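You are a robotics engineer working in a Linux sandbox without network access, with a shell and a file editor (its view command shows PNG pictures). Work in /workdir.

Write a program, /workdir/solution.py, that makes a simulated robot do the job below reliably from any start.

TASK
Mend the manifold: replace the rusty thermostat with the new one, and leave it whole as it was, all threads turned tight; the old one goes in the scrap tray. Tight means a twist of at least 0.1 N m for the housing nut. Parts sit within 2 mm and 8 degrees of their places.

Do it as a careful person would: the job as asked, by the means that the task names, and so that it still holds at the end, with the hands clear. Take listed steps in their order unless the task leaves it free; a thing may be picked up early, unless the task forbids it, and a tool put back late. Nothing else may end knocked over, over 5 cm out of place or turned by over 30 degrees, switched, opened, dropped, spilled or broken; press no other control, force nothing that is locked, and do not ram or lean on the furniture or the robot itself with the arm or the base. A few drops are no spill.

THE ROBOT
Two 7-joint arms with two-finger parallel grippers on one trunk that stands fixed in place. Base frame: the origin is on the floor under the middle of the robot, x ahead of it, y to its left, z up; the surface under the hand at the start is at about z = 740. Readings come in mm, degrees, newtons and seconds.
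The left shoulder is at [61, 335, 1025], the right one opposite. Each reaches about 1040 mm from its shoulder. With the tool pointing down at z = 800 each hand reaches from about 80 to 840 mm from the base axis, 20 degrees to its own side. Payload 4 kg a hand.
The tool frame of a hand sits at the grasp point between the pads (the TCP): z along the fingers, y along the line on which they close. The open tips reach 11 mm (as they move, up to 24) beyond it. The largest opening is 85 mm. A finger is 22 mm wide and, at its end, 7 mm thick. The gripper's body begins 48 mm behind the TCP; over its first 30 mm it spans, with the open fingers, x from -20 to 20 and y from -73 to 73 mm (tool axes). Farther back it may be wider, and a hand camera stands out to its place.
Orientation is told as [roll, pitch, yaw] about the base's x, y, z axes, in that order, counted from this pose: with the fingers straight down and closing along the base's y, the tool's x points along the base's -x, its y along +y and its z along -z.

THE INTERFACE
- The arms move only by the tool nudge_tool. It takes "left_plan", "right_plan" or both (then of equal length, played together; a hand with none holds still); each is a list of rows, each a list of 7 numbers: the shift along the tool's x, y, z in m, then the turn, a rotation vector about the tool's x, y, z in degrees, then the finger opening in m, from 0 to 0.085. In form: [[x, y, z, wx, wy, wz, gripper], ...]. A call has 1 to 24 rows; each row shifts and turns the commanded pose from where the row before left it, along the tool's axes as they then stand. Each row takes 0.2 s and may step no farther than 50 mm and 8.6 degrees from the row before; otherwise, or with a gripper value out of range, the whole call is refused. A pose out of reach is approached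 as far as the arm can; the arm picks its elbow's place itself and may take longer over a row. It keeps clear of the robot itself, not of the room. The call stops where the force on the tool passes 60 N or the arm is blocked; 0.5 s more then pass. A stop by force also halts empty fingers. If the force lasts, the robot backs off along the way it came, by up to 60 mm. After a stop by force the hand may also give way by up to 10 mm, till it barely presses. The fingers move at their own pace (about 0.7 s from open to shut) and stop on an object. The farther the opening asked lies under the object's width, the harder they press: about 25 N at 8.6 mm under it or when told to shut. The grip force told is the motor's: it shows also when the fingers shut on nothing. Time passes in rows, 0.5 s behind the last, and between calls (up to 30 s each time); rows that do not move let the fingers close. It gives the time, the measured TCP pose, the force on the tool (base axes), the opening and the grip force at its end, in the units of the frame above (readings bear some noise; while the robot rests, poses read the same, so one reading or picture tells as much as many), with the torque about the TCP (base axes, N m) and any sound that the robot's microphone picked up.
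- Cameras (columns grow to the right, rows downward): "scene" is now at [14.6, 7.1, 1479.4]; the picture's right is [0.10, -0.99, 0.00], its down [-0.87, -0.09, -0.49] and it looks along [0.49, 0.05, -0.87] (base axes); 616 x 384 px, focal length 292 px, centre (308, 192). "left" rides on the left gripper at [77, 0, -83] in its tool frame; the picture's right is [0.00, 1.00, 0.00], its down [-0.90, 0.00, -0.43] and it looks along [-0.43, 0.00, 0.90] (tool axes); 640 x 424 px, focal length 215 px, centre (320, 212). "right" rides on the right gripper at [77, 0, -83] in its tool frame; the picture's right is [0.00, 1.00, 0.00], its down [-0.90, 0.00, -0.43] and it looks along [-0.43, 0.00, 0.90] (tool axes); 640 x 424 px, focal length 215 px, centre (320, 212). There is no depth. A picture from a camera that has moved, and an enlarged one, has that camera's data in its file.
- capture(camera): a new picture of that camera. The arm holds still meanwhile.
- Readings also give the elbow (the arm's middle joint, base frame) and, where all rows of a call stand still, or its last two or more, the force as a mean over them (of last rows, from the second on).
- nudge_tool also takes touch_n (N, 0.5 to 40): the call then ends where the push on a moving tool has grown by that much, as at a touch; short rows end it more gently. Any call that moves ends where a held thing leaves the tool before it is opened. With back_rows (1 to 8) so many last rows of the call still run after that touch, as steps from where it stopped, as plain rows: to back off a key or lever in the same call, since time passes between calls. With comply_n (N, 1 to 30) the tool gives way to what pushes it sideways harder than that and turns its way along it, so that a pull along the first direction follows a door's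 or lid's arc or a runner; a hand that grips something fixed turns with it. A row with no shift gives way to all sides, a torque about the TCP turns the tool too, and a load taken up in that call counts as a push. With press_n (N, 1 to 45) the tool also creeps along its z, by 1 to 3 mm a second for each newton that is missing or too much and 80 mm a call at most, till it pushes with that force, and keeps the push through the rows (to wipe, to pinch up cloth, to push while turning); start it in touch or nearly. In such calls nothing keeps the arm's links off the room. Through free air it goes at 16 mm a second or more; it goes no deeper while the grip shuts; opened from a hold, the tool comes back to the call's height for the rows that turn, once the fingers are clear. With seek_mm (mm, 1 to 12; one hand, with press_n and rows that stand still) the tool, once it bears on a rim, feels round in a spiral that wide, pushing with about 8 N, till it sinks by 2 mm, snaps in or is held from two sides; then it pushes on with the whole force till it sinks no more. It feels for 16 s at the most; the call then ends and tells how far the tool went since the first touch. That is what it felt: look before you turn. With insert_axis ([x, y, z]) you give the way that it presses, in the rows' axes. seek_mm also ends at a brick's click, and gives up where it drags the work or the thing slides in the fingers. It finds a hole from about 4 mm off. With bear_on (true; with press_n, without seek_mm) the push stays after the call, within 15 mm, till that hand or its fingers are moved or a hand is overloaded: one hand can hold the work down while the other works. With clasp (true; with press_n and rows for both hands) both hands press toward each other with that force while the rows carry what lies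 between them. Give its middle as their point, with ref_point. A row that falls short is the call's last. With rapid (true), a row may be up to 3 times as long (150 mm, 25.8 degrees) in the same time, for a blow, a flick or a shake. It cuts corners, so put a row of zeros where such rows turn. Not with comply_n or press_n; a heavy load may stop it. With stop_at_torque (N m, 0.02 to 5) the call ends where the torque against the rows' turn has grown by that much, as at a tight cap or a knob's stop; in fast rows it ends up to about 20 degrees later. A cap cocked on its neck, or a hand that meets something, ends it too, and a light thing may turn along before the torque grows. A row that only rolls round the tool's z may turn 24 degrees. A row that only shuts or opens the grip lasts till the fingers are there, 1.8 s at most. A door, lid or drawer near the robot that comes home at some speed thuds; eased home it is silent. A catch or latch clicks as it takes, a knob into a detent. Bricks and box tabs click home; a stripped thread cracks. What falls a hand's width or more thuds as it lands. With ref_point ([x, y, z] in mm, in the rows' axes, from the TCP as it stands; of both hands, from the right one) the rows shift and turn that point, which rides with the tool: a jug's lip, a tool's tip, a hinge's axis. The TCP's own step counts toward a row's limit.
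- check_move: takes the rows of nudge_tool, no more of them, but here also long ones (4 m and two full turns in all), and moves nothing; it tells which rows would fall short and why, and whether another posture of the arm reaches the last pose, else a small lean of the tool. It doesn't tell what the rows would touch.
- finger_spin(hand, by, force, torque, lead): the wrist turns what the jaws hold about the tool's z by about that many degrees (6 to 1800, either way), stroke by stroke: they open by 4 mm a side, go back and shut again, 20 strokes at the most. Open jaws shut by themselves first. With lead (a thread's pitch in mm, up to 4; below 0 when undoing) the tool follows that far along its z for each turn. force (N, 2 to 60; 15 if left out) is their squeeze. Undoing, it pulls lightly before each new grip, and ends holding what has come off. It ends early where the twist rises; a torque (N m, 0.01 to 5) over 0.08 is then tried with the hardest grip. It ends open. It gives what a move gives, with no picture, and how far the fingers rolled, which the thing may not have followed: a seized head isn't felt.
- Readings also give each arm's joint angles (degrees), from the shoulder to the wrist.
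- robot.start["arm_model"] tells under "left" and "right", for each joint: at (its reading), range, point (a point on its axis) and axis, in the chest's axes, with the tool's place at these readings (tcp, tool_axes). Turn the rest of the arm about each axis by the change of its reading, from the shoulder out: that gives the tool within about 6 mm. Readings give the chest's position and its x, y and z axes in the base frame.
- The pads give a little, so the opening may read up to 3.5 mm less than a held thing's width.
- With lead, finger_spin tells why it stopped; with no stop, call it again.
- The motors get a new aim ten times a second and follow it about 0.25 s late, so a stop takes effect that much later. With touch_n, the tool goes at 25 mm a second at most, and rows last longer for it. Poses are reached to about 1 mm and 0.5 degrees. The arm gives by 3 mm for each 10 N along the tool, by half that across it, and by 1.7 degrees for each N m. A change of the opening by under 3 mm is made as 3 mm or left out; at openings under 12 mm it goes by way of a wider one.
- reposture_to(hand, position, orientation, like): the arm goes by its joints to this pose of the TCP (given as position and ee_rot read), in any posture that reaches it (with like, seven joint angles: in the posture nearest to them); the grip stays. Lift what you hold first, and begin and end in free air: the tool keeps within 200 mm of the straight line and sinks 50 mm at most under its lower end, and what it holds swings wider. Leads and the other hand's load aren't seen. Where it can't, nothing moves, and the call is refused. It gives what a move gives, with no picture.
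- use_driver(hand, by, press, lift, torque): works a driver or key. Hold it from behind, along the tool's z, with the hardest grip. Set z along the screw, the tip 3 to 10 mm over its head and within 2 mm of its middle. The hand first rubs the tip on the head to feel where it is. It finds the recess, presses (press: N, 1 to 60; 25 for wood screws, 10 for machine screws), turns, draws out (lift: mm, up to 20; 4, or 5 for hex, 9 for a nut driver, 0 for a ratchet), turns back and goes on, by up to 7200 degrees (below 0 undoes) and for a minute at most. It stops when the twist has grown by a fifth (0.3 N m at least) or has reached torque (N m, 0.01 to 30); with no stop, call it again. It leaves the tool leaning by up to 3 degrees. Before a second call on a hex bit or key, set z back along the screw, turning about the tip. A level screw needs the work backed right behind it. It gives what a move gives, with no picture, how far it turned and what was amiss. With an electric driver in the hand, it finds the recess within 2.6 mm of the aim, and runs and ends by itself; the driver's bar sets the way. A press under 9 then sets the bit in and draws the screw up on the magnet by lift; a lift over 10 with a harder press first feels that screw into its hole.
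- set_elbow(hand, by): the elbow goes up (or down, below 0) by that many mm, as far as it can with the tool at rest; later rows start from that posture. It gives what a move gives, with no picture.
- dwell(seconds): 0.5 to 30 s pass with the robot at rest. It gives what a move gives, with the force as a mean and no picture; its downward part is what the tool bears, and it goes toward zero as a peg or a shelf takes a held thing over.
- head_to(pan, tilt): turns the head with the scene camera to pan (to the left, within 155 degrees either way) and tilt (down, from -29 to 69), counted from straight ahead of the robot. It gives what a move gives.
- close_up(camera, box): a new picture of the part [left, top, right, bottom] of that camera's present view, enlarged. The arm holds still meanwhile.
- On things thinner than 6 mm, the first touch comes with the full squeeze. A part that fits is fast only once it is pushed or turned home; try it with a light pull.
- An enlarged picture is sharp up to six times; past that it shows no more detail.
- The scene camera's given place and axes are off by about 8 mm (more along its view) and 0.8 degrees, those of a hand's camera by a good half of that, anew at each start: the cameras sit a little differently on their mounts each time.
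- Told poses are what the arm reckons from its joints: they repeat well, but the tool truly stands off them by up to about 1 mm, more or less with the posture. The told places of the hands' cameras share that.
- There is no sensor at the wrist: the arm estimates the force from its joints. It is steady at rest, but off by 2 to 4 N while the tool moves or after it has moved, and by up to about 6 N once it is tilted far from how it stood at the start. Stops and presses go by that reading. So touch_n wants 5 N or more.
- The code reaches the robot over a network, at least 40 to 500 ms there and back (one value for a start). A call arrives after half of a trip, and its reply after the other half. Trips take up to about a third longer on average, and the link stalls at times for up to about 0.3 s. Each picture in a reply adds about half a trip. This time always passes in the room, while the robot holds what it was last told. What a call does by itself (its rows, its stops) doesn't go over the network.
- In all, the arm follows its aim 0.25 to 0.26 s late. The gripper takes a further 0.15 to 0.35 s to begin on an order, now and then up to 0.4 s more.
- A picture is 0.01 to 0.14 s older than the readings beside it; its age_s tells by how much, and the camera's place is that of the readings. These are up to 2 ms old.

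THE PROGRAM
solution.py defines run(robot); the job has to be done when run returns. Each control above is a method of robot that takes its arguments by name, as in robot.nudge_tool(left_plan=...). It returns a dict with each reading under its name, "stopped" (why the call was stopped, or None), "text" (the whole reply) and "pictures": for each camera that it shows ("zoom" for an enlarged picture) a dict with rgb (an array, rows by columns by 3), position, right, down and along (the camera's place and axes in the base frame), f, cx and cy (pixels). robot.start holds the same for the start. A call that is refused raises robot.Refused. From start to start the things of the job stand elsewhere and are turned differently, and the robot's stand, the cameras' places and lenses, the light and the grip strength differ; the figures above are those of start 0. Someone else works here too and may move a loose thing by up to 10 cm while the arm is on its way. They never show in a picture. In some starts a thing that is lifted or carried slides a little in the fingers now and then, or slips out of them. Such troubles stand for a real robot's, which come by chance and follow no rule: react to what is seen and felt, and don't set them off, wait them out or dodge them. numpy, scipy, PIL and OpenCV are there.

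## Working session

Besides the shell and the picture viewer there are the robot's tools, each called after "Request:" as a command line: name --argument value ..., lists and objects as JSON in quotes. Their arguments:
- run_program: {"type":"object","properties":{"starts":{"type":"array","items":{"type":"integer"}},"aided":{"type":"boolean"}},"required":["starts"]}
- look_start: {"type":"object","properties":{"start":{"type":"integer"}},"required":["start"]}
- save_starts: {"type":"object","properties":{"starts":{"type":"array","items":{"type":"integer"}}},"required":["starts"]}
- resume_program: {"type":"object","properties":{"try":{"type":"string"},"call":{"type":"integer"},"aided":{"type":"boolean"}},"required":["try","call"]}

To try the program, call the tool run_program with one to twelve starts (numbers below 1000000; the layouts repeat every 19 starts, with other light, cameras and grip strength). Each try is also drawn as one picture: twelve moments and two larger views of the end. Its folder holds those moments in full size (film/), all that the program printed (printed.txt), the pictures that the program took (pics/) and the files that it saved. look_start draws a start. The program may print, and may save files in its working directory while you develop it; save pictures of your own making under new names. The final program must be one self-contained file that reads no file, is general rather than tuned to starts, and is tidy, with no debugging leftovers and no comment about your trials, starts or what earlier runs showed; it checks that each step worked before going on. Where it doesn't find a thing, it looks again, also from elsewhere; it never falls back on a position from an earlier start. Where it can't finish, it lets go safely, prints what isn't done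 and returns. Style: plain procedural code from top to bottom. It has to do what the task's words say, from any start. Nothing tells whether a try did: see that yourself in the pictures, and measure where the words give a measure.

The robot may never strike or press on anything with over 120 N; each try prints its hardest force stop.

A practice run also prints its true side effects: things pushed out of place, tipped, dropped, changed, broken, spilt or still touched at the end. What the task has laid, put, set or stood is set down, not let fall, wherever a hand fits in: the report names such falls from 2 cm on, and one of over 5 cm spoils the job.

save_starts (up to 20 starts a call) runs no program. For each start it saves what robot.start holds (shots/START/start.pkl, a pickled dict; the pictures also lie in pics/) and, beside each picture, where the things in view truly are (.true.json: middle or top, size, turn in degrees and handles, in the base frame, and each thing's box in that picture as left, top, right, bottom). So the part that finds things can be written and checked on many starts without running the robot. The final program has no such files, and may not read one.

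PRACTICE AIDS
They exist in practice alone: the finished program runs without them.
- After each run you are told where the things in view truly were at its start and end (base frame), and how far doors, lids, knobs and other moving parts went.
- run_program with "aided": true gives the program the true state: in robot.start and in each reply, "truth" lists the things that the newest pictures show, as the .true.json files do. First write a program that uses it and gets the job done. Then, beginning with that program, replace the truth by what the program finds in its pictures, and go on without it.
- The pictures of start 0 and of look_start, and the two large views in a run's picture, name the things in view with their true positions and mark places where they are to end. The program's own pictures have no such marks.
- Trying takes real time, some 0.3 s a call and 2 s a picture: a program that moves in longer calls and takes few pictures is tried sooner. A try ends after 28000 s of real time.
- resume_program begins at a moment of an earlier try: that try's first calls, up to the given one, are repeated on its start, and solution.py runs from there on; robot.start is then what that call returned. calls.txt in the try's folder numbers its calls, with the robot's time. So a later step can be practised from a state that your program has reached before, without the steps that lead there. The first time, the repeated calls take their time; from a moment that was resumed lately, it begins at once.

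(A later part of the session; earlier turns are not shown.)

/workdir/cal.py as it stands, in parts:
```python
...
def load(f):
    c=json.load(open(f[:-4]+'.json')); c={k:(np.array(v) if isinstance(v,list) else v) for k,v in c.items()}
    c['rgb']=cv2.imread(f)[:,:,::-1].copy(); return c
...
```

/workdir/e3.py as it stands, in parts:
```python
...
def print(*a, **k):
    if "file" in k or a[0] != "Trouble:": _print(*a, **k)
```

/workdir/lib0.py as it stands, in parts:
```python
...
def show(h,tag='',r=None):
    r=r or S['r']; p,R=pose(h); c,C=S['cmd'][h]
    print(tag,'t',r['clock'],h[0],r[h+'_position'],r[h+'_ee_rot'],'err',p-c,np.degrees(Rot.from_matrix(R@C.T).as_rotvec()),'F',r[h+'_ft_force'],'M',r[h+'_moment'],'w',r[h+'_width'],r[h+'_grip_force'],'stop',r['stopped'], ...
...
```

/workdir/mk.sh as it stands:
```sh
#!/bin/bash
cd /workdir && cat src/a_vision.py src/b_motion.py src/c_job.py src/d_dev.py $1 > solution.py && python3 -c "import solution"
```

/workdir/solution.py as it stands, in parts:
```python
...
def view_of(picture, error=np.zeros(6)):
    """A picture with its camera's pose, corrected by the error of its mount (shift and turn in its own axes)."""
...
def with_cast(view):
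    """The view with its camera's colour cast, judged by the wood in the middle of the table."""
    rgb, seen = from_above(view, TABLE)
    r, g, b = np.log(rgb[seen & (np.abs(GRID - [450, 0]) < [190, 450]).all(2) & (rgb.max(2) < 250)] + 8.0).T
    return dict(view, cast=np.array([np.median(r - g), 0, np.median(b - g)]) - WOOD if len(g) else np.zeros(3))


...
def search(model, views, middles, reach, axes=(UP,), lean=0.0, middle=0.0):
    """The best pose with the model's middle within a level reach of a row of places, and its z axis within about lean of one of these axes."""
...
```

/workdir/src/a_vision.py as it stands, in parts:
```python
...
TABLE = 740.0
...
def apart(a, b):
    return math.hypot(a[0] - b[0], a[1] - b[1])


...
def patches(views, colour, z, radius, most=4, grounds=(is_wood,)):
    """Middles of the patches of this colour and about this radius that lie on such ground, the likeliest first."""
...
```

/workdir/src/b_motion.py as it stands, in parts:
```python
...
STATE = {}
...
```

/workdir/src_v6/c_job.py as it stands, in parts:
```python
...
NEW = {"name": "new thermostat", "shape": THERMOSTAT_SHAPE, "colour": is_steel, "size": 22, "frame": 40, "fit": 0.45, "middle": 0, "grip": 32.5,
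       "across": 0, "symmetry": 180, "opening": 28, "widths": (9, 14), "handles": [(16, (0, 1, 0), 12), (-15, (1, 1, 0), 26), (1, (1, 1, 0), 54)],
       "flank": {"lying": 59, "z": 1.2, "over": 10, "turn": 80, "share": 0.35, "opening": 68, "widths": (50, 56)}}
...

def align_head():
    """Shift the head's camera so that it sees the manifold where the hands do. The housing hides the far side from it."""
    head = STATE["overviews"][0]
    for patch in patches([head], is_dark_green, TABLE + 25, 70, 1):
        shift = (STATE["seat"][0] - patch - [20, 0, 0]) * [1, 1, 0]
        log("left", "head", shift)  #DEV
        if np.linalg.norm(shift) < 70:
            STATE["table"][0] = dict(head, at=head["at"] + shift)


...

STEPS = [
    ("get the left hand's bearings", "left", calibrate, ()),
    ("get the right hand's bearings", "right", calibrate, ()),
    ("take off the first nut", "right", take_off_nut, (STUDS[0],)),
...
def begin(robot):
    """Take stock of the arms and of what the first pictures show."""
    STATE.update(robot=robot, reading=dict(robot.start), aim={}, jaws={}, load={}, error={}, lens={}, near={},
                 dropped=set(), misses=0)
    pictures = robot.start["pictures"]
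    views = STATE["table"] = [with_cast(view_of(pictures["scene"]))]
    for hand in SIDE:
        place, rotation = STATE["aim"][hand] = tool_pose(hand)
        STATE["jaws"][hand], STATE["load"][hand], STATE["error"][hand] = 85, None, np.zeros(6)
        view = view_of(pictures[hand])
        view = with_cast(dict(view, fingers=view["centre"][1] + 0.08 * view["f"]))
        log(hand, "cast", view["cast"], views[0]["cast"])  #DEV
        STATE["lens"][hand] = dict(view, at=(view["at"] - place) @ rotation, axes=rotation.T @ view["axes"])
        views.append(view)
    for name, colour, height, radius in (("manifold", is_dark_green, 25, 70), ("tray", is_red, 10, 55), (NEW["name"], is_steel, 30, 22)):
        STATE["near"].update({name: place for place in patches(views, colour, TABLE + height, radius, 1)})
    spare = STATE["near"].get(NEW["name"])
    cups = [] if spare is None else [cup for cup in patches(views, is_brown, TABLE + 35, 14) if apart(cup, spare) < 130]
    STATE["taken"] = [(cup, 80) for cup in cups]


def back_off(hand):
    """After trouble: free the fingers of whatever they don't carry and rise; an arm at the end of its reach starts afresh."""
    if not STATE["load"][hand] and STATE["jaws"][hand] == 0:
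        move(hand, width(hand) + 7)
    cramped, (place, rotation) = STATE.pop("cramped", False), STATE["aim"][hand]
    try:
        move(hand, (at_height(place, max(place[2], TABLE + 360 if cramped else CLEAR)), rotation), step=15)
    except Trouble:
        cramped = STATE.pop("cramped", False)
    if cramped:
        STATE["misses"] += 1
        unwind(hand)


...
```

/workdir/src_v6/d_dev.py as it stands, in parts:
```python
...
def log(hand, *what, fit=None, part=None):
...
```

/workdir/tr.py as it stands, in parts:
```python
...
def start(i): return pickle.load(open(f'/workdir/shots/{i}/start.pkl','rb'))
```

```bash
cd /workdir && python3 - <<'E'
p='src/c_job.py'; s=open(p).read()
old=s[s.index('    for name, colour, height, radius in (("manifold"'):s.index('def back_off')]
s=s.replace(old,'\n\n')
s=s.replace('''def align_head():''','''def survey(_):
    """First guesses at where things are. The cup of the new thermostat is noted as a place to keep off."""
    views = STATE["table"] = STATE["overviews"][:1] + STATE["table"][1:]
    for name, colour, height, radius in (("manifold", is_dark_green, 25, 70), ("tray", is_red, 10, 55), (NEW["name"], is_steel, 30, 22)):
        STATE["near"].update({name: place for place in patches(views, colour, TABLE + height, radius, 1)})
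    spare = STATE["near"].get(NEW["name"])
    STATE["taken"] += [(cup, 80) for cup in patches(views, is_brown, TABLE + 35, 14) if spare is not None and apart(cup, spare) < 130]
    log("left", "survey", STATE["near"], STATE["taken"], [t["centre"] for t in STATE["robot"].start.get("truth", []) if t["name"] == "thermostat"])  #DEV
    return True


def align_head():''')
s=s.replace('''    head = STATE["overviews"][0]
    for patch in''','''    head = STATE["overviews"][0]
    for patch in''')
s=s.replace('''STEPS = [
''','''STEPS = [
    ("look over the table", "left", survey, ()),
''')
s=s.replace('''near={},
                 dropped=set(), misses=0)''','''near={},
                 taken=[], dropped=set(), misses=0)''')
s=s.replace('''    """Take stock of the arms and of what the first pictures show."""''','''    """Take stock of the arms and the cameras."""''')
open(p,'w').write(s)
E
./mk.sh; sed -n '/^def begin/,/^def back_off/p' src/c_job.py; cat runs/040_start69/pics/008_scene.json; echo; cat shots/69/pics/000_scene.true.json | head -c 1500; echo; for s in 12 31 69; do python3 -c "
import json
j=json.load(open('shots/$s/pics/000_scene.true.json'))
print([(t['name'],t.get('centre')) for t in (j if isinstance(j,list) else j['things'])])"; done
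```

```text
def begin(robot):
    """Take stock of the arms and the cameras."""
    STATE.update(robot=robot, reading=dict(robot.start), aim={}, jaws={}, load={}, error={}, lens={}, near={},
                 taken=[], dropped=set(), misses=0)
    pictures = robot.start["pictures"]
    views = STATE["table"] = [with_cast(view_of(pictures["scene"]))]
    for hand in SIDE:
        place, rotation = STATE["aim"][hand] = tool_pose(hand)
        STATE["jaws"][hand], STATE["load"][hand], STATE["error"][hand] = 85, None, np.zeros(6)
        view = view_of(pictures[hand])
        view = with_cast(dict(view, fingers=view["centre"][1] + 0.08 * view["f"]))
        log(hand, "cast", view["cast"], views[0]["cast"])  #DEV
        STATE["lens"][hand] = dict(view, at=(view["at"] - place) @ rotation, axes=rotation.T @ view["axes"])
        views.append(view)


def back_off(hand):
{"position": [15.1, -0.7, 1479.6], "right": [-0.0098, -1.0, 0.0], "down": [-0.871, 0.0085, -0.4912], "along": [0.4911, -0.0048, -0.8711], "f": 279.6, "cx": 308.0, "cy": 192.0, "age_s": 0.019}
{"time_s": 0.0, "things": [{"name": "water manifold", "centre": [411.0, -57.0, 785.0], "size": [200.0, 125.0, 91.0], "yaw": -51.0, "tilt": 0, "foot_top_z": [740.0, 831.0], "box": [286, 165, 359, 227]}, {"name": "thermostat", "centre": [399.0, 322.0, 774.0], "size": [54.0, 54.0, 48.0], "yaw": 13.0, "tilt": 9, "foot_top_z": [744.0, 803.0], "box": [184, 187, 202, 204]}, {"name": "thermostat housing", "centre": [417.0, -52.0, 845.0], "size": [119.0, 70.0, 66.0], "yaw": -51.0, "tilt": 0, "foot_top_z": [812.0, 878.0], "box": [307, 164, 341, 196]}, {"name": "housing nut", "centre": [387.0, -16.0, 827.0], "size": [17.0, 17.0, 11.0], "yaw": -51.0, "tilt": 0, "foot_top_z": [822.0, 833.0], "box": [308, 186, 314, 193]}, {"name": "housing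 nut", "centre": [447.0, -89.0, 827.0], "size": [17.0, 17.0, 11.0], "yaw": -51.0, "tilt": 0, "foot_top_z": [822.0, 833.0]}, {"name": "rusty thermostat", "centre": [417.0, -52.0, 805.0], "size": [54.0, 54.0, 48.0], "yaw": -51.0, "tilt": 0, "foot_top_z": [781.0, 829.0]}, {"name": "scrap tray", "top": [402.0, -302.0, 744.0], "size": [144.0, 114.0], "yaw": -108.0}, {"name": "scrap tray", "centre": [402.0, -302.0, 754.0], "size": [150.0, 120.0, 28.0], "yaw": -108.0, "tilt": 0, "foot_top_z": [740.0, 768.0], "box": [378, 173, 436, 222]}, {"name": "thermostat leaflet", "centre": [650.0, -37.0, 873.0], "size": [420.0, 193.0, 265.0], "yaw": -93.0, "tilt": 0, "foot_top_z": [740.0, 1005.0], "box": [245, 54, 395, 161]}, {"name": "spare part board", "centre": [394.0, 2
[('water manifold', [411.0, -57.0, 785.0]), ('thermostat', [399.0, 322.0, 774.0]), ('thermostat housing', [417.0, -52.0, 845.0]), ('housing nut', [387.0, -16.0, 827.0]), ('housing nut', [447.0, -89.0, 827.0]), ('rusty thermostat', [417.0, -52.0, 805.0]), ('scrap tray', None), ('thermostat leaflet', [650.0, -37.0, 873.0]), ('spare part board', [394.0, 280.0, 760.0]), ('scrap tray', [402.0, -302.0, 754.0])]
[('water manifold', [411.0, -57.0, 785.0]), ('thermostat', [399.0, 322.0, 774.0]), ('thermostat housing', [417.0, -52.0, 845.0]), ('housing nut', [387.0, -16.0, 827.0]), ('housing nut', [447.0, -89.0, 827.0]), ('scrap tray', None), ('spare part board', [394.0, 280.0, 760.0]), ('thermostat leaflet', [650.0, -37.0, 873.0]), ('scrap tray', [402.0, -302.0, 754.0])]
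[('water manifold', [411.0, -57.0, 785.0]), ('thermostat', [399.0, 322.0, 774.0]), ('thermostat housing', [417.0, -52.0, 845.0]), ('housing nut', [387.0, -16.0, 827.0]), ('housing nut', [447.0, -89.0, 827.0]), ('rusty thermostat', [417.0, -52.0, 805.0]), ('scrap tray', None), ('scrap tray', [402.0, -302.0, 754.0]), ('thermostat leaflet', [650.0, -37.0, 873.0]), ('spare part board', [394.0, 280.0, 760.0])]
```

```bash
cd /workdir && cat > survey_test.py <<'E'
import glob,json,re,cv2,pickle,sys
import numpy as np
import solution as S
np.set_printoptions(precision=2,suppress=True,linewidth=200)
S.log=lambda *a,**k:0
def pic(f):
    j=json.load(open(f[:-4]+'.json')); j['rgb']=cv2.imread(f)[...,::-1].copy(); j['position']=np.array(j['position']); return j
class Rb: start={}
TR={}
for k in range(19):
    T=TR[k]={}
    for c in ('scene','left','right'):
        j=json.load(open(f'shots/{k}/pics/000_{c}.true.json'))
        for t in j['things']:
            if 'centre' in t: T[t['name']]=np.array(t['centre'])
rows=[];seen=set()
for d in sorted(glob.glob('runs/0[234]*_start*'),reverse=True):
    n=int(d.split('start')[1].split('_')[0]) if re.search(r'start\d+$',d) else None
    fs=sorted(f for f in glob.glob(d+'/pics/*_scene.png') if not f.split('/')[-1].startswith('000'))
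    if n is None or n in seen or not fs or int(fs[0].split('/')[-1][:3])>14: continue
    seen.add(n)
    v=S.with_cast(S.view_of(pic(d+'/pics/000_scene.png'))); vs=[v]
    for h in ('left','right'):
        w=S.view_of(pic(d+f'/pics/000_{h}.png')); vs.append(S.with_cast(dict(w,fingers=w['centre'][1]+.08*w['f'])))
    S.STATE.clear(); S.STATE.update(robot=Rb,table=vs,overviews=[dict(v,rgb=pic(fs[0])['rgb'])],near={},taken=[])
    S.survey(0); T=TR[n%19]
    e=[S.apart(S.STATE['near'][k],T[m]) if k in S.STATE['near'] and m in T else -1 for k,m in (('manifold','water manifold'),('tray','scrap tray'),('new thermostat','thermostat'))]
    cup=min([S.apart(c,T['spare part board']) for c,_ in S.STATE['taken']],default=-1)
    P=S.patches(S.STATE['overviews'],S.is_steel,762,22,8); rank=next((i for i,p in enumerate(P) if S.apart(p,T['thermostat'])<35),9)
    rows.append([n,*e,cup,rank])
    if max(e)>30 or min(e)<0 or not 0<=cup<35 or rank: print(d,np.array(rows[-1]),S.STATE['near'].get('new thermostat'),np.array(P[:rank+1])[:,:2].tolist())
a=np.array(rows); print(len(a),np.percentile(a[:,1:],[0,50,95,100],axis=0))
E
python3 survey_test.py
```

```text
runs/040_start1144 [1144.      4.94   -1.     11.69   13.73    0.  ] [503.35 362.69 770.  ] [[505.0990099009901, 374.23762376237624]]
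runs/040_start1138 [1138.      6.16   -1.      5.45    9.36    0.  ] [420.23 222.5  770.  ] [[429.1621621621622, 228.4144144144144]]Traceback (most recent call last):
  File "/workdir/survey_test.py", line 28, in <module>
    cup=min([S.apart(c,T['spare part board']) for c,_ in S.STATE['taken']],default=-1)
                       ~^^^^^^^^^^^^^^^^^^^^
KeyError: 'spare part board'
```

```bash
cd /workdir && python3 - <<'E'
s=open('survey_test.py').read()
s=s.replace('''for k in range(19):
    T=TR[k]={}
    for c in ('scene','left','right'):
        j=json.load(open(f'shots/{k}/pics/000_{c}.true.json'))
        for t in j['things']:
            if 'centre' in t: T[t['name']]=np.array(t['centre'])
''','''for f in glob.glob('shots/*/pics/000_*.true.json'):
    T=TR.setdefault(int(f.split('/')[1])%19,{})
    for t in json.load(open(f))['things']:
        if 'centre' in t or 'top' in t: T[t['name']]=np.array(t.get('centre',t.get('top')))
''').replace("T['spare part board']","T.get('spare part board',T['thermostat'])")
open('survey_test.py','w').write(s)
E
python3 survey_test.py
```

```text
runs/040_start1045 [1045.      8.62    2.74  279.63   -1.      0.  ] [364.27 572.93 770.  ] [[365.4422110552764, 316.11557788944725]]
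runs/031_start68 [68.   11.75  7.53  8.59 -1.    0.  ] [404.47 366.86 770.  ] [[406.88307692307694, 378.94153846153847]]
runs/030_start58 [58.    7.5  15.78 17.54  8.14  9.  ] [585.15 309.31 770.  ] [[595.655487804878, 324.1646341463415], [462.39204545454544, 601.9261363636364], [586.6136363636364, -56.65151515151515], [567.4852941176471, 94.27941176470588], [751.8287153652393, -194.19899244332493], [763.2146739130435, 184.91576086956522], [624.3587786259542, 97.6030534351145], [644.0804020100503, -48.85175879396985]]
runs/029_start45 [45.    2.63  2.82 13.95 27.55  9.  ] [517.75 472.11 770.  ] [[533.652733118971, 487.9389067524116], [579.2264150943396, 59.46630727762803], [504.4166666666667, -23.113636363636363], [681.2678571428571, -55.875], [448.8121387283237, 111.42485549132948], [495.4481012658228, 126.97974683544304], [546.6212534059946, -7.4141689373297], [698.4484679665738, 312.3760445682451]]
runs/025_start17 [17.    5.49 11.77 11.08  6.26  9.  ] [423.09 213.43 770.  ] [[437.5377049180328, 193.92786885245903], [320.8362282878412, 537.9305210918114], [428.0658227848101, -49.48860759493671], [648.6237623762377, 571.7524752475248], [305.3939393939394, 35.68181818181818], [438.3333333333333, 1.6984126984126984], [290.20754716981133, -12.25876010781671], [572.1488764044943, 149.0056179775281]]
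55 [[  0.83   1.27   1.09  -1.     0.  ]
 [  8.3    6.3    6.2    6.67   0.  ]
 [ 13.4   14.59  14.29  18.61   2.7 ]
 [ 16.77  16.87 279.63  28.27   9.  ]]
```

```bash
cd /workdir && python3 - <<'E'
import cv2,glob,numpy as np
d='runs/040_start1045/pics/'
f=sorted(glob.glob(d+'*_scene.png'))[1]
a=cv2.imread(f); b=cv2.imread(d+'000_left.png')
cv2.imwrite('m50.png',np.vstack([cv2.resize(a,(960,598)),cv2.resize(b,(960,636))]))
E
```

```text
(no output)
```

View /workdir/m50.png

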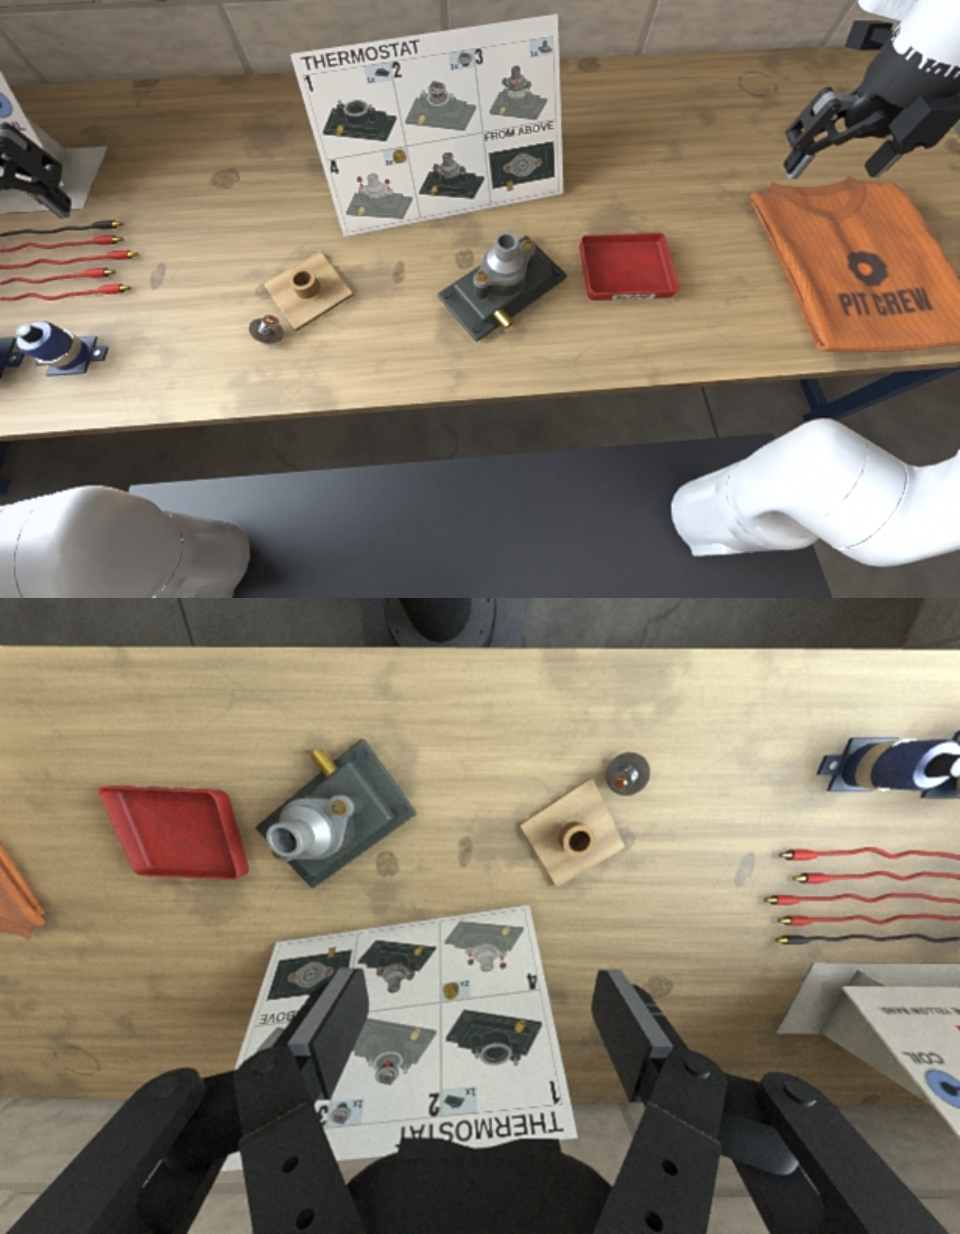

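Request:
run_program --starts '[1060,1045,1096,1041,1028,15,58,45,17,1085,1104,1151]' --aided true

```text
start 1060: the program ran to its end; ended at 1433 s after 704 calls; force stops 0; side effects: none; picture: runs/041_start1060/film.png
truly, at the start (base frame, mm): water manifold middle [462.0, -41.0, 785.0], turned -141.0 degrees; thermostat middle [482.0, 327.0, 765.0], turned -104.0 degrees; thermostat housing middle [467.0, -47.0, 845.0], turned -141.0 degrees; housing nut middle [504.0, -18.0, 827.0], turned -141.0 degrees; housing nut middle [430.0, -77.0, 827.0], turned -141.0 degrees; scrap tray top [509.0, -277.0, 744.0], turned -85.0 degrees; scrap tray middle [509.0, -277.0, 754.0], turned -85.0 degrees; thermostat leaflet middle [741.0, -8.0, 873.0], turned -91.0 degrees
truly, at the end (base frame, mm): water manifold middle [462.0, -41.0, 785.0], turned -141.0 degrees; thermostat housing middle [467.0, -47.0, 845.0], turned -141.0 degrees; housing nut middle [504.0, -18.0, 827.0], turned 138.0 degrees; housing nut middle [430.0, -77.0, 827.0], turned -103.0 degrees; rusty thermostat middle [509.0, -277.0, 768.0], turned -141.0 degrees; scrap tray top [509.0, -277.0, 744.0], turned -85.0 degrees; spare part board middle [545.0, 341.0, 760.0], turned -84.0 degrees; scrap tray middle [509.0, -277.0, 754.0], turned -85.0 degrees; red plug middle [537.0, 617.0, 748.0], turned 0.0 degrees; orange t-shirt middle [488.0, -670.0, 751.0], its own corners (two of the hem, then the upper outer ends) [[645.0, -624.0, 748.0], [645.0, -716.0, 750.0], [543.0, -770.0, 750.0], [543.0, -569.0, 750.0]], the middle of its top edge [671.0, -670.0, 742.0], 29% lying open; red plug middle [572.0, 652.0, 748.0], turned 0.0 degrees; red plug middle [607.0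, 622.0, 748.0], turned 0.0 degrees
Done: the new thermostat is in, both nuts are tight and the rusty one is in the scrap tray.

start 1045: the program ran to its end; ended at 1399 s after 764 calls; force stops 0; side effects: none; picture: runs/041_start1045/film.png
truly, at the start (base frame, mm): water manifold middle [436.0, -94.0, 785.0], turned -57.0 degrees; thermostat middle [384.0, 294.0, 762.0], turned -149.0 degrees; thermostat housing middle [442.0, -90.0, 845.0], turned -57.0 degrees; housing nut middle [416.0, -51.0, 827.0], turned -57.0 degrees; housing nut middle [468.0, -129.0, 827.0], turned -57.0 degrees; scrap tray top [460.0, -308.0, 744.0], turned -92.0 degrees; scrap tray middle [460.0, -308.0, 754.0], turned -92.0 degrees; spare part board middle [462.0, 241.0, 760.0], turned -56.0 degrees; thermostat leaflet middle [699.0, -4.0, 873.0], turned -80.0 degrees
truly, at the end (base frame, mm): water manifold middle [436.0, -94.0, 785.0], turned -57.0 degrees; thermostat housing middle [442.0, -91.0, 845.0], turned -57.0 degrees; housing nut middle [416.0, -51.0, 827.0], turned -82.0 degrees; housing nut middle [468.0, -130.0, 827.0], turned -24.0 degrees; rusty thermostat middle [461.0, -309.0, 768.0], turned -87.0 degrees; scrap tray top [460.0, -308.0, 744.0], turned -92.0 degrees; scrap tray middle [460.0, -308.0, 754.0], turned -92.0 degrees; red plug middle [487.0, 567.0, 748.0], turned 0.0 degrees; spare part board middle [462.0, 241.0, 760.0], turned -56.0 degrees; red plug middle [522.0, 602.0, 748.0], turned 0.0 degrees; red plug middle [557.0, 572.0, 748.0], turned 0.0 degrees; red plug middle [592.0, 607.0, 748.0], turned 0.0 degrees; orange t-shirt middle [438.0, -720.0, 751.0], its own corners (two of the hem, then the upper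 outer ends) [[595.0, -674.0, 748.0], [595.0, -766.0, 750.0], [493.0, -820.0, 750.0], [493.0, -619.0, 750.0]], the middle of its top edge [621.0, -720.0, 742.0], 29% lying open; black plug middle [627.0, 617.0, 748.0], turned 0.0 degrees
Trouble: the rusty thermostat slipped out of the fingers
Trouble: the new thermostat slipped out of the fingers
Done: the new thermostat is in, both nuts are tight and the rusty one is in the scrap tray.

start 1096: the program ran to its end; ended at 1248 s after 654 calls; force stops 0; side effects: none; picture: runs/041_start1096/film.png
truly, at the start (base frame, mm): water manifold middle [424.0, -47.0, 785.0], turned -105.0 degrees; thermostat middle [394.0, 280.0, 773.0], turned -82.0 degrees; thermostat housing middle [431.0, -49.0, 845.0], turned -105.0 degrees; housing nut middle [443.0, -4.0, 827.0], turned -105.0 degrees; housing nut middle [419.0, -94.0, 827.0], turned -105.0 degrees; scrap tray top [423.0, -257.0, 744.0], turned -91.0 degrees; scrap tray middle [423.0, -257.0, 754.0], turned -91.0 degrees; spare part board middle [379.0, 330.0, 760.0], turned -95.0 degrees; thermostat leaflet middle [657.0, -14.0, 873.0], turned -83.0 degrees
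truly, at the end (base frame, mm): water manifold middle [424.0, -47.0, 785.0], turned -105.0 degrees; thermostat housing middle [432.0, -49.0, 845.0], turned -105.0 degrees; housing nut middle [443.0, -4.0, 827.0], turned -123.0 degrees; housing nut middle [419.0, -94.0, 827.0], turned -125.0 degrees; rusty thermostat middle [424.0, -257.0, 768.0], turned -105.0 degrees; scrap tray top [423.0, -257.0, 744.0], turned -91.0 degrees; spare part board middle [379.0, 330.0, 760.0], turned -95.0 degrees; red plug middle [437.0, 617.0, 748.0], turned 0.0 degrees; scrap tray middle [423.0, -257.0, 754.0], turned -91.0 degrees; red plug middle [507.0, 622.0, 748.0], turned 0.0 degrees; orange t-shirt middle [388.0, -670.0, 751.0], its own corners (two of the hem, then the upper outer ends) [[546.0, -624.0, 748.0], [546.0, -716.0, 750.0], [443.0, -770.0, 750.0], [443.0, -569.0, 750.0]], the middle of its top edge [571.0, -669.0, 742.0], 29% lying open; red plug middle [472.0, 652.0, 748.0], turned 0.0 degrees; red plug middle [542.0, 657.0, 748.0], turned 0.0 degrees; black plug middle [577.0, 667.0, 748.0], turned 0.0 degrees
Done: the new thermostat is in, both nuts are tight and the rusty one is in the scrap tray.

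start 1041: the program ran to its end; ended at 1500 s after 728 calls; force stops 0; side effects: none; picture: runs/041_start1041/film.png
truly, at the start (base frame, mm): water manifold middle [462.0, -41.0, 785.0], turned -141.0 degrees; thermostat middle [482.0, 327.0, 765.0], turned -104.0 degrees; thermostat housing middle [467.0, -47.0, 845.0], turned -141.0 degrees; housing nut middle [504.0, -18.0, 827.0], turned -141.0 degrees; housing nut middle [430.0, -76.0, 827.0], turned -141.0 degrees; scrap tray top [509.0, -277.0, 744.0], turned -85.0 degrees; scrap tray middle [509.0, -277.0, 754.0], turned -85.0 degrees
truly, at the end (base frame, mm): water manifold middle [462.0, -41.0, 785.0], turned -141.0 degrees; thermostat housing middle [467.0, -46.0, 845.0], turned -141.0 degrees; housing nut middle [504.0, -18.0, 827.0], turned 137.0 degrees; housing nut middle [430.0, -76.0, 827.0], turned -105.0 degrees; rusty thermostat middle [509.0, -278.0, 768.0], turned -142.0 degrees; scrap tray top [509.0, -277.0, 744.0], turned -85.0 degrees; spare part board middle [545.0, 341.0, 760.0], turned -84.0 degrees; scrap tray middle [509.0, -277.0, 754.0], turned -85.0 degrees; red plug middle [537.0, 617.0, 748.0], turned 0.0 degrees; orange t-shirt middle [488.0, -670.0, 751.0], its own corners (two of the hem, then the upper outer ends) [[646.0, -624.0, 748.0], [646.0, -716.0, 750.0], [543.0, -770.0, 750.0], [543.0, -569.0, 750.0]], the middle of its top edge [671.0, -669.0, 742.0], 29% lying open; red plug middle [572.0, 652.0, 748.0], turned 0.0 degrees; red plug middle [607.0, 622.0, 748.0], turned 0.0 degrees
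Done: the new thermostat is in, both nuts are tight and the rusty one is in the scrap tray.

start 1028: the program ran to its end; ended at 1482 s after 652 calls; force stops 0; side effects: none; picture: runs/041_start1028/film.png
truly, at the start (base frame, mm): water manifold middle [368.0, -120.0, 785.0], turned -121.0 degrees; thermostat middle [425.0, 252.0, 773.0], turned 95.0 degrees; thermostat housing middle [374.0, -124.0, 845.0], turned -121.0 degrees; housing nut middle [398.0, -83.0, 827.0], turned -121.0 degrees; housing nut middle [350.0, -164.0, 827.0], turned -121.0 degrees; scrap tray top [435.0, -359.0, 744.0], turned -125.0 degrees; scrap tray middle [435.0, -359.0, 754.0], turned -125.0 degrees; thermostat leaflet middle [659.0, -81.0, 873.0], turned -86.0 degrees; spare part board middle [393.0, 213.0, 760.0], turned -71.0 degrees
truly, at the end (base frame, mm): water manifold middle [368.0, -120.0, 785.0], turned -121.0 degrees; thermostat housing middle [375.0, -124.0, 845.0], turned -121.0 degrees; housing nut middle [398.0, -83.0, 827.0], turned -143.0 degrees; housing nut middle [350.0, -164.0, 827.0], turned -141.0 degrees; rusty thermostat middle [436.0, -360.0, 768.0], turned -121.0 degrees; scrap tray top [435.0, -359.0, 744.0], turned -125.0 degrees; red plug middle [437.0, 517.0, 748.0], turned 0.0 degrees; scrap tray middle [435.0, -359.0, 754.0], turned -125.0 degrees; red plug middle [472.0, 552.0, 748.0], turned 0.0 degrees; red plug middle [507.0, 522.0, 748.0], turned 0.0 degrees; red plug middle [542.0, 557.0, 748.0], turned 0.0 degrees; spare part board middle [393.0, 213.0, 760.0], turned -71.0 degrees; black plug middle [577.0, 567.0, 748.0], turned 0.0 degrees
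Done: the new thermostat is in, both nuts are tight and the rusty one is in the scrap tray.

start 15: the program ran to its end; ended at 1526 s after 718 calls; force stops 0; side effects: none; picture: runs/041_start15/film.png
truly, at the start (base frame, mm): water manifold middle [462.0, -41.0, 785.0], turned -141.0 degrees; thermostat middle [482.0, 327.0, 765.0], turned -104.0 degrees; thermostat housing middle [467.0, -47.0, 845.0], turned -141.0 degrees; housing nut middle [504.0, -18.0, 827.0], turned -141.0 degrees; housing nut middle [430.0, -77.0, 827.0], turned -141.0 degrees; scrap tray top [509.0, -277.0, 744.0], turned -85.0 degrees; scrap tray middle [509.0, -277.0, 754.0], turned -85.0 degrees
truly, at the end (base frame, mm): water manifold middle [462.0, -41.0, 785.0], turned -142.0 degrees; thermostat housing middle [467.0, -47.0, 845.0], turned -141.0 degrees; housing nut middle [504.0, -18.0, 827.0], turned 134.0 degrees; housing nut middle [430.0, -76.0, 827.0], turned -171.0 degrees; rusty thermostat middle [509.0, -277.0, 768.0], turned -142.0 degrees; scrap tray top [509.0, -277.0, 744.0], turned -85.0 degrees; spare part board middle [545.0, 341.0, 760.0], turned -84.0 degrees; scrap tray middle [509.0, -277.0, 754.0], turned -85.0 degrees; red plug middle [537.0, 617.0, 748.0], turned 0.0 degrees; orange t-shirt middle [488.0, -670.0, 751.0], its own corners (two of the hem, then the upper outer ends) [[645.0, -624.0, 748.0], [645.0, -716.0, 750.0], [543.0, -770.0, 750.0], [543.0, -569.0, 750.0]], the middle of its top edge [671.0, -670.0, 742.0], 29% lying open; red plug middle [572.0, 652.0, 748.0], turned 0.0 degrees; red plug middle [607.0, 622.0, 748.0], turned 0.0 degrees
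Done: the new thermostat is in, both nuts are tight and the rusty one is in the scrap tray.

start 58: the program ran to its end; ended at 1361 s after 656 calls; force stops 0; side effects: none; picture: runs/041_start58/film.png
truly, at the start (base frame, mm): water manifold middle [597.0, 12.0, 785.0], turned -82.0 degrees; thermostat middle [575.0, 295.0, 773.0], turned -162.0 degrees; thermostat housing middle [605.0, 13.0, 845.0], turned -82.0 degrees; housing nut middle [598.0, 60.0, 827.0], turned -82.0 degrees; housing nut middle [611.0, -33.0, 827.0], turned -82.0 degrees; scrap tray top [543.0, -306.0, 744.0], turned -99.0 degrees; scrap tray middle [543.0, -306.0, 754.0], turned -99.0 degrees; spare part board middle [519.0, 277.0, 760.0], turned -108.0 degrees
truly, at the end (base frame, mm): water manifold middle [597.0, 12.0, 785.0], turned -82.0 degrees; thermostat housing middle [605.0, 13.0, 845.0], turned -82.0 degrees; housing nut middle [598.0, 60.0, 827.0], turned -100.0 degrees; housing nut middle [611.0, -33.0, 827.0], turned 20.0 degrees; rusty thermostat middle [544.0, -307.0, 768.0], turned -111.0 degrees; scrap tray top [543.0, -306.0, 744.0], turned -99.0 degrees; scrap tray middle [543.0, -306.0, 754.0], turned -99.0 degrees; spare part board middle [519.0, 276.0, 760.0], turned -108.0 degrees; red plug middle [587.0, 567.0, 748.0], turned 0.0 degrees; red plug middle [622.0, 602.0, 748.0], turned 0.0 degrees; red plug middle [657.0, 572.0, 748.0], turned 0.0 degrees
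Done: the new thermostat is in, both nuts are tight and the rusty one is in the scrap tray.

start 45: the program ran to its end; ended at 1235 s after 653 calls; force stops 0; side effects: none; picture: runs/041_start45/film.png
truly, at the start (base frame, mm): water manifold middle [491.0, 45.0, 785.0], turned -67.0 degrees; thermostat middle [513.0, 459.0, 777.0], turned -63.0 degrees; thermostat housing middle [498.0, 48.0, 845.0], turned -67.0 degrees; housing nut middle [480.0, 91.0, 827.0], turned -67.0 degrees; housing nut middle [516.0, 4.0, 827.0], turned -67.0 degrees; scrap tray top [469.0, -210.0, 744.0], turned -70.0 degrees; scrap tray middle [469.0, -210.0, 754.0], turned -70.0 degrees
truly, at the end (base frame, mm): water manifold middle [491.0, 45.0, 785.0], turned -67.0 degrees; thermostat housing middle [498.0, 48.0, 845.0], turned -68.0 degrees; housing nut middle [480.0, 91.0, 827.0], turned -89.0 degrees; housing nut middle [516.0, 4.0, 827.0], turned -32.0 degrees; rusty thermostat middle [470.0, -210.0, 768.0], turned -67.0 degrees; scrap tray top [469.0, -210.0, 744.0], turned -70.0 degrees; spare part board middle [512.0, 459.0, 760.0], turned -63.0 degrees; orange t-shirt middle [488.0, -570.0, 751.0], its own corners (two of the hem, then the upper outer ends) [[645.0, -524.0, 748.0], [645.0, -616.0, 750.0], [543.0, -670.0, 750.0], [543.0, -469.0, 750.0]], the middle of its top edge [671.0, -570.0, 742.0], 29% lying open; scrap tray middle [469.0, -210.0, 754.0], turned -70.0 degrees
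Done: the new thermostat is in, both nuts are tight and the rusty one is in the scrap tray.

start 17: the program ran to its end; ended at 1397 s after 679 calls; force stops 0; side effects: none; picture: runs/041_start17/film.png
truly, at the start (base frame, mm): water manifold middle [355.0, 19.0, 785.0], turned -15.0 degrees; thermostat middle [415.0, 221.0, 774.0], turned -48.0 degrees; thermostat housing middle [356.0, 26.0, 845.0], turned -15.0 degrees; housing nut middle [311.0, 39.0, 827.0], turned -15.0 degrees; housing nut middle [402.0, 14.0, 827.0], turned -15.0 degrees; rusty thermostat middle [356.0, 26.0, 805.0], turned -15.0 degrees; scrap tray top [428.0, -329.0, 744.0], turned -63.0 degrees; spare part board middle [439.0, 254.0, 760.0], turned -86.0 degrees; thermostat leaflet middle [655.0, 6.0, 873.0], turned -85.0 degrees
truly, at the end (base frame, mm): water manifold middle [355.0, 19.0, 785.0], turned -15.0 degrees; thermostat middle [357.0, 26.0, 805.0], turned -15.0 degrees; thermostat housing middle [357.0, 26.0, 845.0], turned -15.0 degrees; housing nut middle [311.0, 39.0, 827.0], turned 21.0 degrees; housing nut middle [402.0, 14.0, 827.0], turned 18.0 degrees; rusty thermostat middle [429.0, -330.0, 768.0], turned -75.0 degrees; scrap tray top [428.0, -329.0, 744.0], turned -63.0 degrees; scrap tray middle [428.0, -329.0, 754.0], turned -63.0 degrees; red plug middle [437.0, 567.0, 748.0], turned 0.0 degrees; red plug middle [507.0, 572.0, 748.0], turned 0.0 degrees; red plug middle [472.0, 602.0, 748.0], turned 0.0 degrees; spare part board middle [439.0, 254.0, 760.0], turned -86.0 degrees; red plug middle [542.0, 607.0, 748.0], turned 0.0 degrees; black plug middle [577.0, 617.0, 748.0], turned 0.0 degrees; orange t-shirt middle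 [388.0, -720.0, 751.0], its own corners (two of the hem, then the upper outer ends) [[546.0, -674.0, 748.0], [546.0, -766.0, 750.0], [443.0, -820.0, 750.0], [443.0, -619.0, 750.0]], the middle of its top edge [571.0, -719.0, 742.0], 29% lying open
Trouble: the jaws missed the first nut
Done: the new thermostat is in, both nuts are tight and the rusty one is in the scrap tray.

start 1085: the program ran to its end; ended at 1261 s after 679 calls; force stops 0; side effects: none; picture: runs/041_start1085/film.png
truly, at the start (base frame, mm): water manifold middle [368.0, -120.0, 785.0], turned -121.0 degrees; thermostat middle [425.0, 252.0, 773.0], turned 95.0 degrees; thermostat housing middle [374.0, -124.0, 845.0], turned -121.0 degrees; housing nut middle [398.0, -83.0, 827.0], turned -121.0 degrees; housing nut middle [350.0, -164.0, 827.0], turned -121.0 degrees; scrap tray top [435.0, -359.0, 744.0], turned -125.0 degrees; thermostat leaflet middle [659.0, -81.0, 873.0], turned -86.0 degrees; spare part board middle [393.0, 213.0, 760.0], turned -71.0 degrees; scrap tray middle [435.0, -359.0, 754.0], turned -125.0 degrees
truly, at the end (base frame, mm): water manifold middle [368.0, -120.0, 785.0], turned -121.0 degrees; thermostat housing middle [374.0, -124.0, 845.0], turned -120.0 degrees; housing nut middle [398.0, -83.0, 827.0], turned -143.0 degrees; housing nut middle [350.0, -164.0, 827.0], turned -85.0 degrees; rusty thermostat middle [436.0, -359.0, 768.0], turned -117.0 degrees; scrap tray top [435.0, -359.0, 744.0], turned -125.0 degrees; scrap tray middle [435.0, -359.0, 754.0], turned -125.0 degrees; red plug middle [437.0, 517.0, 748.0], turned 0.0 degrees; red plug middle [472.0, 552.0, 748.0], turned 0.0 degrees; red plug middle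 [507.0, 522.0, 748.0], turned 0.0 degrees; red plug middle [542.0, 557.0, 748.0], turned 0.0 degrees; spare part board middle [393.0, 213.0, 760.0], turned -71.0 degrees; black plug middle [577.0, 567.0, 748.0], turned 0.0 degrees
Trouble: the rusty thermostat slipped out of the fingers
Done: the new thermostat is in, both nuts are tight and the rusty one is in the scrap tray.

start 1104: the program ran to its end; ended at 1445 s after 658 calls; force stops 0; side effects: none; picture: runs/041_start1104/film.png
truly, at the start (base frame, mm): water manifold middle [368.0, -120.0, 785.0], turned -121.0 degrees; thermostat middle [425.0, 252.0, 773.0], turned 95.0 degrees; thermostat housing middle [374.0, -124.0, 845.0], turned -121.0 degrees; housing nut middle [398.0, -83.0, 827.0], turned -121.0 degrees; housing nut middle [350.0, -164.0, 827.0], turned -121.0 degrees; scrap tray top [435.0, -359.0, 744.0], turned -125.0 degrees; scrap tray middle [435.0, -359.0, 754.0], turned -125.0 degrees; thermostat leaflet middle [659.0, -81.0, 873.0], turned -86.0 degrees; spare part board middle [393.0, 213.0, 760.0], turned -71.0 degrees
truly, at the end (base frame, mm): water manifold middle [368.0, -120.0, 785.0], turned -121.0 degrees; thermostat housing middle [374.0, -123.0, 845.0], turned -121.0 degrees; housing nut middle [398.0, -83.0, 827.0], turned -142.0 degrees; housing nut middle [350.0, -164.0, 827.0], turned -97.0 degrees; rusty thermostat middle [436.0, -360.0, 768.0], turned -120.0 degrees; scrap tray top [435.0, -359.0, 744.0], turned -125.0 degrees; scrap tray middle [435.0, -359.0, 754.0], turned -125.0 degrees; red plug middle [437.0, 517.0, 748.0], turned 0.0 degrees; red plug middle [472.0, 552.0, 748.0], turned 0.0 degrees; red plug middle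 [507.0, 522.0, 748.0], turned 0.0 degrees; red plug middle [542.0, 557.0, 748.0], turned 0.0 degrees; spare part board middle [393.0, 213.0, 760.0], turned -71.0 degrees; black plug middle [577.0, 567.0, 748.0], turned 0.0 degrees
Done: the new thermostat is in, both nuts are tight and the rusty one is in the scrap tray.

start 1151: the program ran to its end; ended at 1188 s after 652 calls; force stops 0; side effects: none; picture: runs/041_start1151/film.png
truly, at the start (base frame, mm): water manifold middle [429.0, -14.0, 785.0], turned -37.0 degrees; thermostat middle [401.0, 360.0, 777.0], turned -98.0 degrees; thermostat housing middle [433.0, -8.0, 845.0], turned -37.0 degrees; housing nut middle [396.0, 20.0, 827.0], turned -37.0 degrees; housing nut middle [471.0, -37.0, 827.0], turned -37.0 degrees; scrap tray top [413.0, -266.0, 744.0], turned -101.0 degrees; spare part board middle [401.0, 360.0, 760.0], turned -98.0 degrees; scrap tray middle [413.0, -266.0, 754.0], turned -101.0 degrees
truly, at the end (base frame, mm): water manifold middle [429.0, -14.0, 785.0], turned -37.0 degrees; thermostat housing middle [433.0, -8.0, 845.0], turned -37.0 degrees; housing nut middle [396.0, 20.0, 827.0], turned -3.0 degrees; housing nut middle [471.0, -37.0, 827.0], turned -5.0 degrees; rusty thermostat middle [414.0, -267.0, 768.0], turned -67.0 degrees; scrap tray top [413.0, -266.0, 744.0], turned -101.0 degrees; spare part board middle [401.0, 360.0, 760.0], turned -98.0 degrees; scrap tray middle [413.0, -266.0, 754.0], turned -101.0 degrees; orange t-shirt middle [438.0, -620.0, 751.0], its own corners (two of the hem, then the upper outer ends) [[596.0, -574.0, 748.0], [596.0, -666.0, 750.0], [493.0, -720.0, 750.0], [493.0, -519.0, 750.0]], the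 middle of its top edge [621.0, -619.0, 742.0], 29% lying open; red plug middle [487.0, 667.0, 748.0], turned 0.0 degrees; red plug middle [557.0, 672.0, 748.0], turned 0.0 degrees; red plug middle [522.0, 702.0, 748.0], turned 0.0 degrees
Done: the new thermostat is in, both nuts are tight and the rusty one is in the scrap tray.
```

```bash
cd /workdir && for d in runs/041_*; do echo == $d; grep -E "survey|TROUBLE|lookout|changes|twist" $d/log.txt | cut -c1-260 | sed 's/\[(0.*//' ; done
```

```text
== runs/041_start1028
  16.9 l survey {'manifold': array([ 366.38, -127.66,  765.  ]), 'tray': array([ 437.76, -365.55,  750.  ]), 'new thermostat': array([428.23, 251.64, 770.  ])} [(array([385.7 , 202.14, 775.  ]), 80), (array([396.03, 214.78, 775.  ]), 80)] [[425.0, 252.0, 773.0
1407.6 r twist 0.26 
1448.0 r twist 0.27 
== runs/041_start1041
  16.6 l survey {'manifold': array([458.59, -55.16, 765.  ]), 'tray': array([ 513.76, -285.09,  750.  ]), 'new thermostat': array([485.  , 315.06, 770.  ])} [(array([544.48, 328.03, 775.  ]), 80), (array([531.  , 311.69, 775.  ]), 80), (array([464.11, 306.44, 
1413.2 r twist 0.28 
1440.3 r twist 0.28 
1471.1 r twist 0.28 
== runs/041_start1045
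  13.4 l survey {'manifold': array([432.32, -86.2 , 765.  ]), 'tray': array([ 460.28, -310.75,  750.  ]), 'new thermostat': array([364.09, 572.92, 770.  ])} [] [[384.0, 294.0, 762.0]]  | w 85.1 g 0.0 J [-10, 4, 10, 98, -1, 78, 8]
 507.9 r TROUBLE the rusty thermostat slipped out of the fingers  | w 0.0 g 29.9 J [-18, 50, -81, 99, 51, 77, 51]
 534.6 r changes [array([476.8, -84.1, 762. ]), array([ 166.02, -518.2 ,  762.  ])] [array([450.34, 241.29, 762.  ]), array([462.74, -98.86, 762.  ]), array([387. , 290.5, 762. ]), array([ 433.32, -385.32,  762.  ]), array([458.7, 560.4, 762. ]), array([ 471.5
 618.1 l changes [] [array([366.55, 297.25, 762.  ]), array([458.08,  79.8 , 762.  ]), array([349.63, 572.75, 762.  ]), array([439.62,  96.01, 762.  ]), array([365.76, -42.57, 762.  ]), array([577.7 , 165.28, 762.  ]), array([ 645.32, -192.86,  762.  ]), array
 707.0 l TROUBLE the new thermostat slipped out of the fingers  | w 41.3 g 19.0 J [-72, 62, -37, 107, -18, 45, 137]
1348.5 r twist 0.3 
1375.4 r twist 0.3 
== runs/041_start1060
  14.6 l survey {'manifold': array([449.29, -46.95, 765.  ]), 'tray': array([ 512.13, -272.89,  750.  ]), 'new thermostat': array([481.31, 330.37, 770.  ])} [(array([542.73, 339.61, 775.  ]), 80), (array([529.74, 324.75, 775.  ]), 80), (array([466.64, 324.89, 
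1369.8 r twist 0.27 
1404.6 r twist 0.27 
== runs/041_start1085
  17.6 l survey {'manifold': array([ 369.34, -126.19,  765.  ]), 'tray': array([ 440.97, -360.55,  750.  ]), 'new thermostat': array([426.26, 245.73, 770.  ])} [(array([399.85, 184.35, 775.  ]), 80), (array([391.55, 207.86, 775.  ]), 80), (array([374.13, 196.0
 527.4 r TROUBLE the rusty thermostat slipped out of the fingers  | w 0.0 g 28.2 J [-17, 31, -66, 110, 33, 60, -4]
1203.6 r twist 0.28 
1235.1 r twist 0.29 
== runs/041_start1096
  13.8 l survey {'manifold': array([416.1 , -54.78, 765.  ]), 'tray': array([ 419.39, -260.49,  750.  ]), 'new thermostat': array([387.94, 281.44, 770.  ])} [(array([370.82, 333.02, 775.  ]), 80), (array([356.02, 313.93, 775.  ]), 80)] [[394.0, 280.0, 773.0]] 
1184.5 r twist 0.22 
1218.6 r twist 0.22 
== runs/041_start1104
  17.6 l survey {'manifold': array([ 373.97, -126.61,  765.  ]), 'tray': array([ 440.37, -366.04,  750.  ]), 'new thermostat': array([433.51, 252.73, 770.  ])} [(array([400.37, 167.83, 775.  ]), 80), (array([394.11, 207.98, 775.  ]), 80)] [[425.0, 252.0, 773.0
1371.0 r twist 0.22 
1411.5 r twist 0.22 
== runs/041_start1151
  14.2 l survey {'manifold': array([420.83,   1.62, 765.  ]), 'tray': array([ 411.89, -264.72,  750.  ]), 'new thermostat': array([391.75, 378.86, 770.  ])} [] [[401.0, 360.0, 777.0]]  | w 85.2 g 0.1 J [-19, 4, 0, 98, 0, 78, 4]
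1134.9 r twist 0.32 
1162.6 r twist 0.32 
== runs/041_start15
  15.0 l survey {'manifold': array([447.54, -52.43, 765.  ]), 'tray': array([ 512.97, -277.56,  750.  ]), 'new thermostat': array([479.2 , 316.08, 770.  ])} [(array([541.5 , 332.74, 775.  ]), 80), (array([525.06, 313.5 , 775.  ]), 80), (array([464.3 , 303.98, 
1464.6 r twist 0.31 
1497.0 r twist 0.3 
== runs/041_start17
  15.2 l survey {'manifold': array([359.73,  16.3 , 765.  ]), 'tray': array([ 437.64, -335.74,  750.  ]), 'new thermostat': array([423.09, 213.41, 770.  ])} [(array([442.5 , 259.19, 775.  ]), 80), (array([454.79, 229.02, 775.  ]), 80)] [[415.0, 221.0, 774.0]] 
 771.8 r TROUBLE the jaws missed the first nut  | w 24.1 g 0.0 J [-6, 57, -65, 101, 58, 63, 5]
1326.4 r twist 0.28 
1360.8 r twist 0.28 
== runs/041_start45
  13.9 l survey {'manifold': array([490.52,  47.66, 765.  ]), 'tray': array([ 471.72, -210.94,  750.  ]), 'new thermostat': array([517.77, 472.23, 770.  ])} [(array([500.48, 434.46, 775.  ]), 80)] [[513.0, 459.0, 777.0]]  | w 85.1 g 0.0 J [-15, 4, 4, 98, 0, 78
1172.8 r twist 0.27 
1206.1 r twist 0.28 
== runs/041_start58
  14.3 l survey {'manifold': array([602.93,  16.2 , 765.  ]), 'tray': array([ 558.49, -309.28,  750.  ]), 'new thermostat': array([585.15, 309.31, 770.  ])} [(array([511.42, 274.02, 775.  ]), 80), (array([528.88, 301.14, 775.  ]), 80)] [[575.0, 295.0, 773.0]] 
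1295.2 r twist 0.2 
1328.1 r twist 0.2 
```

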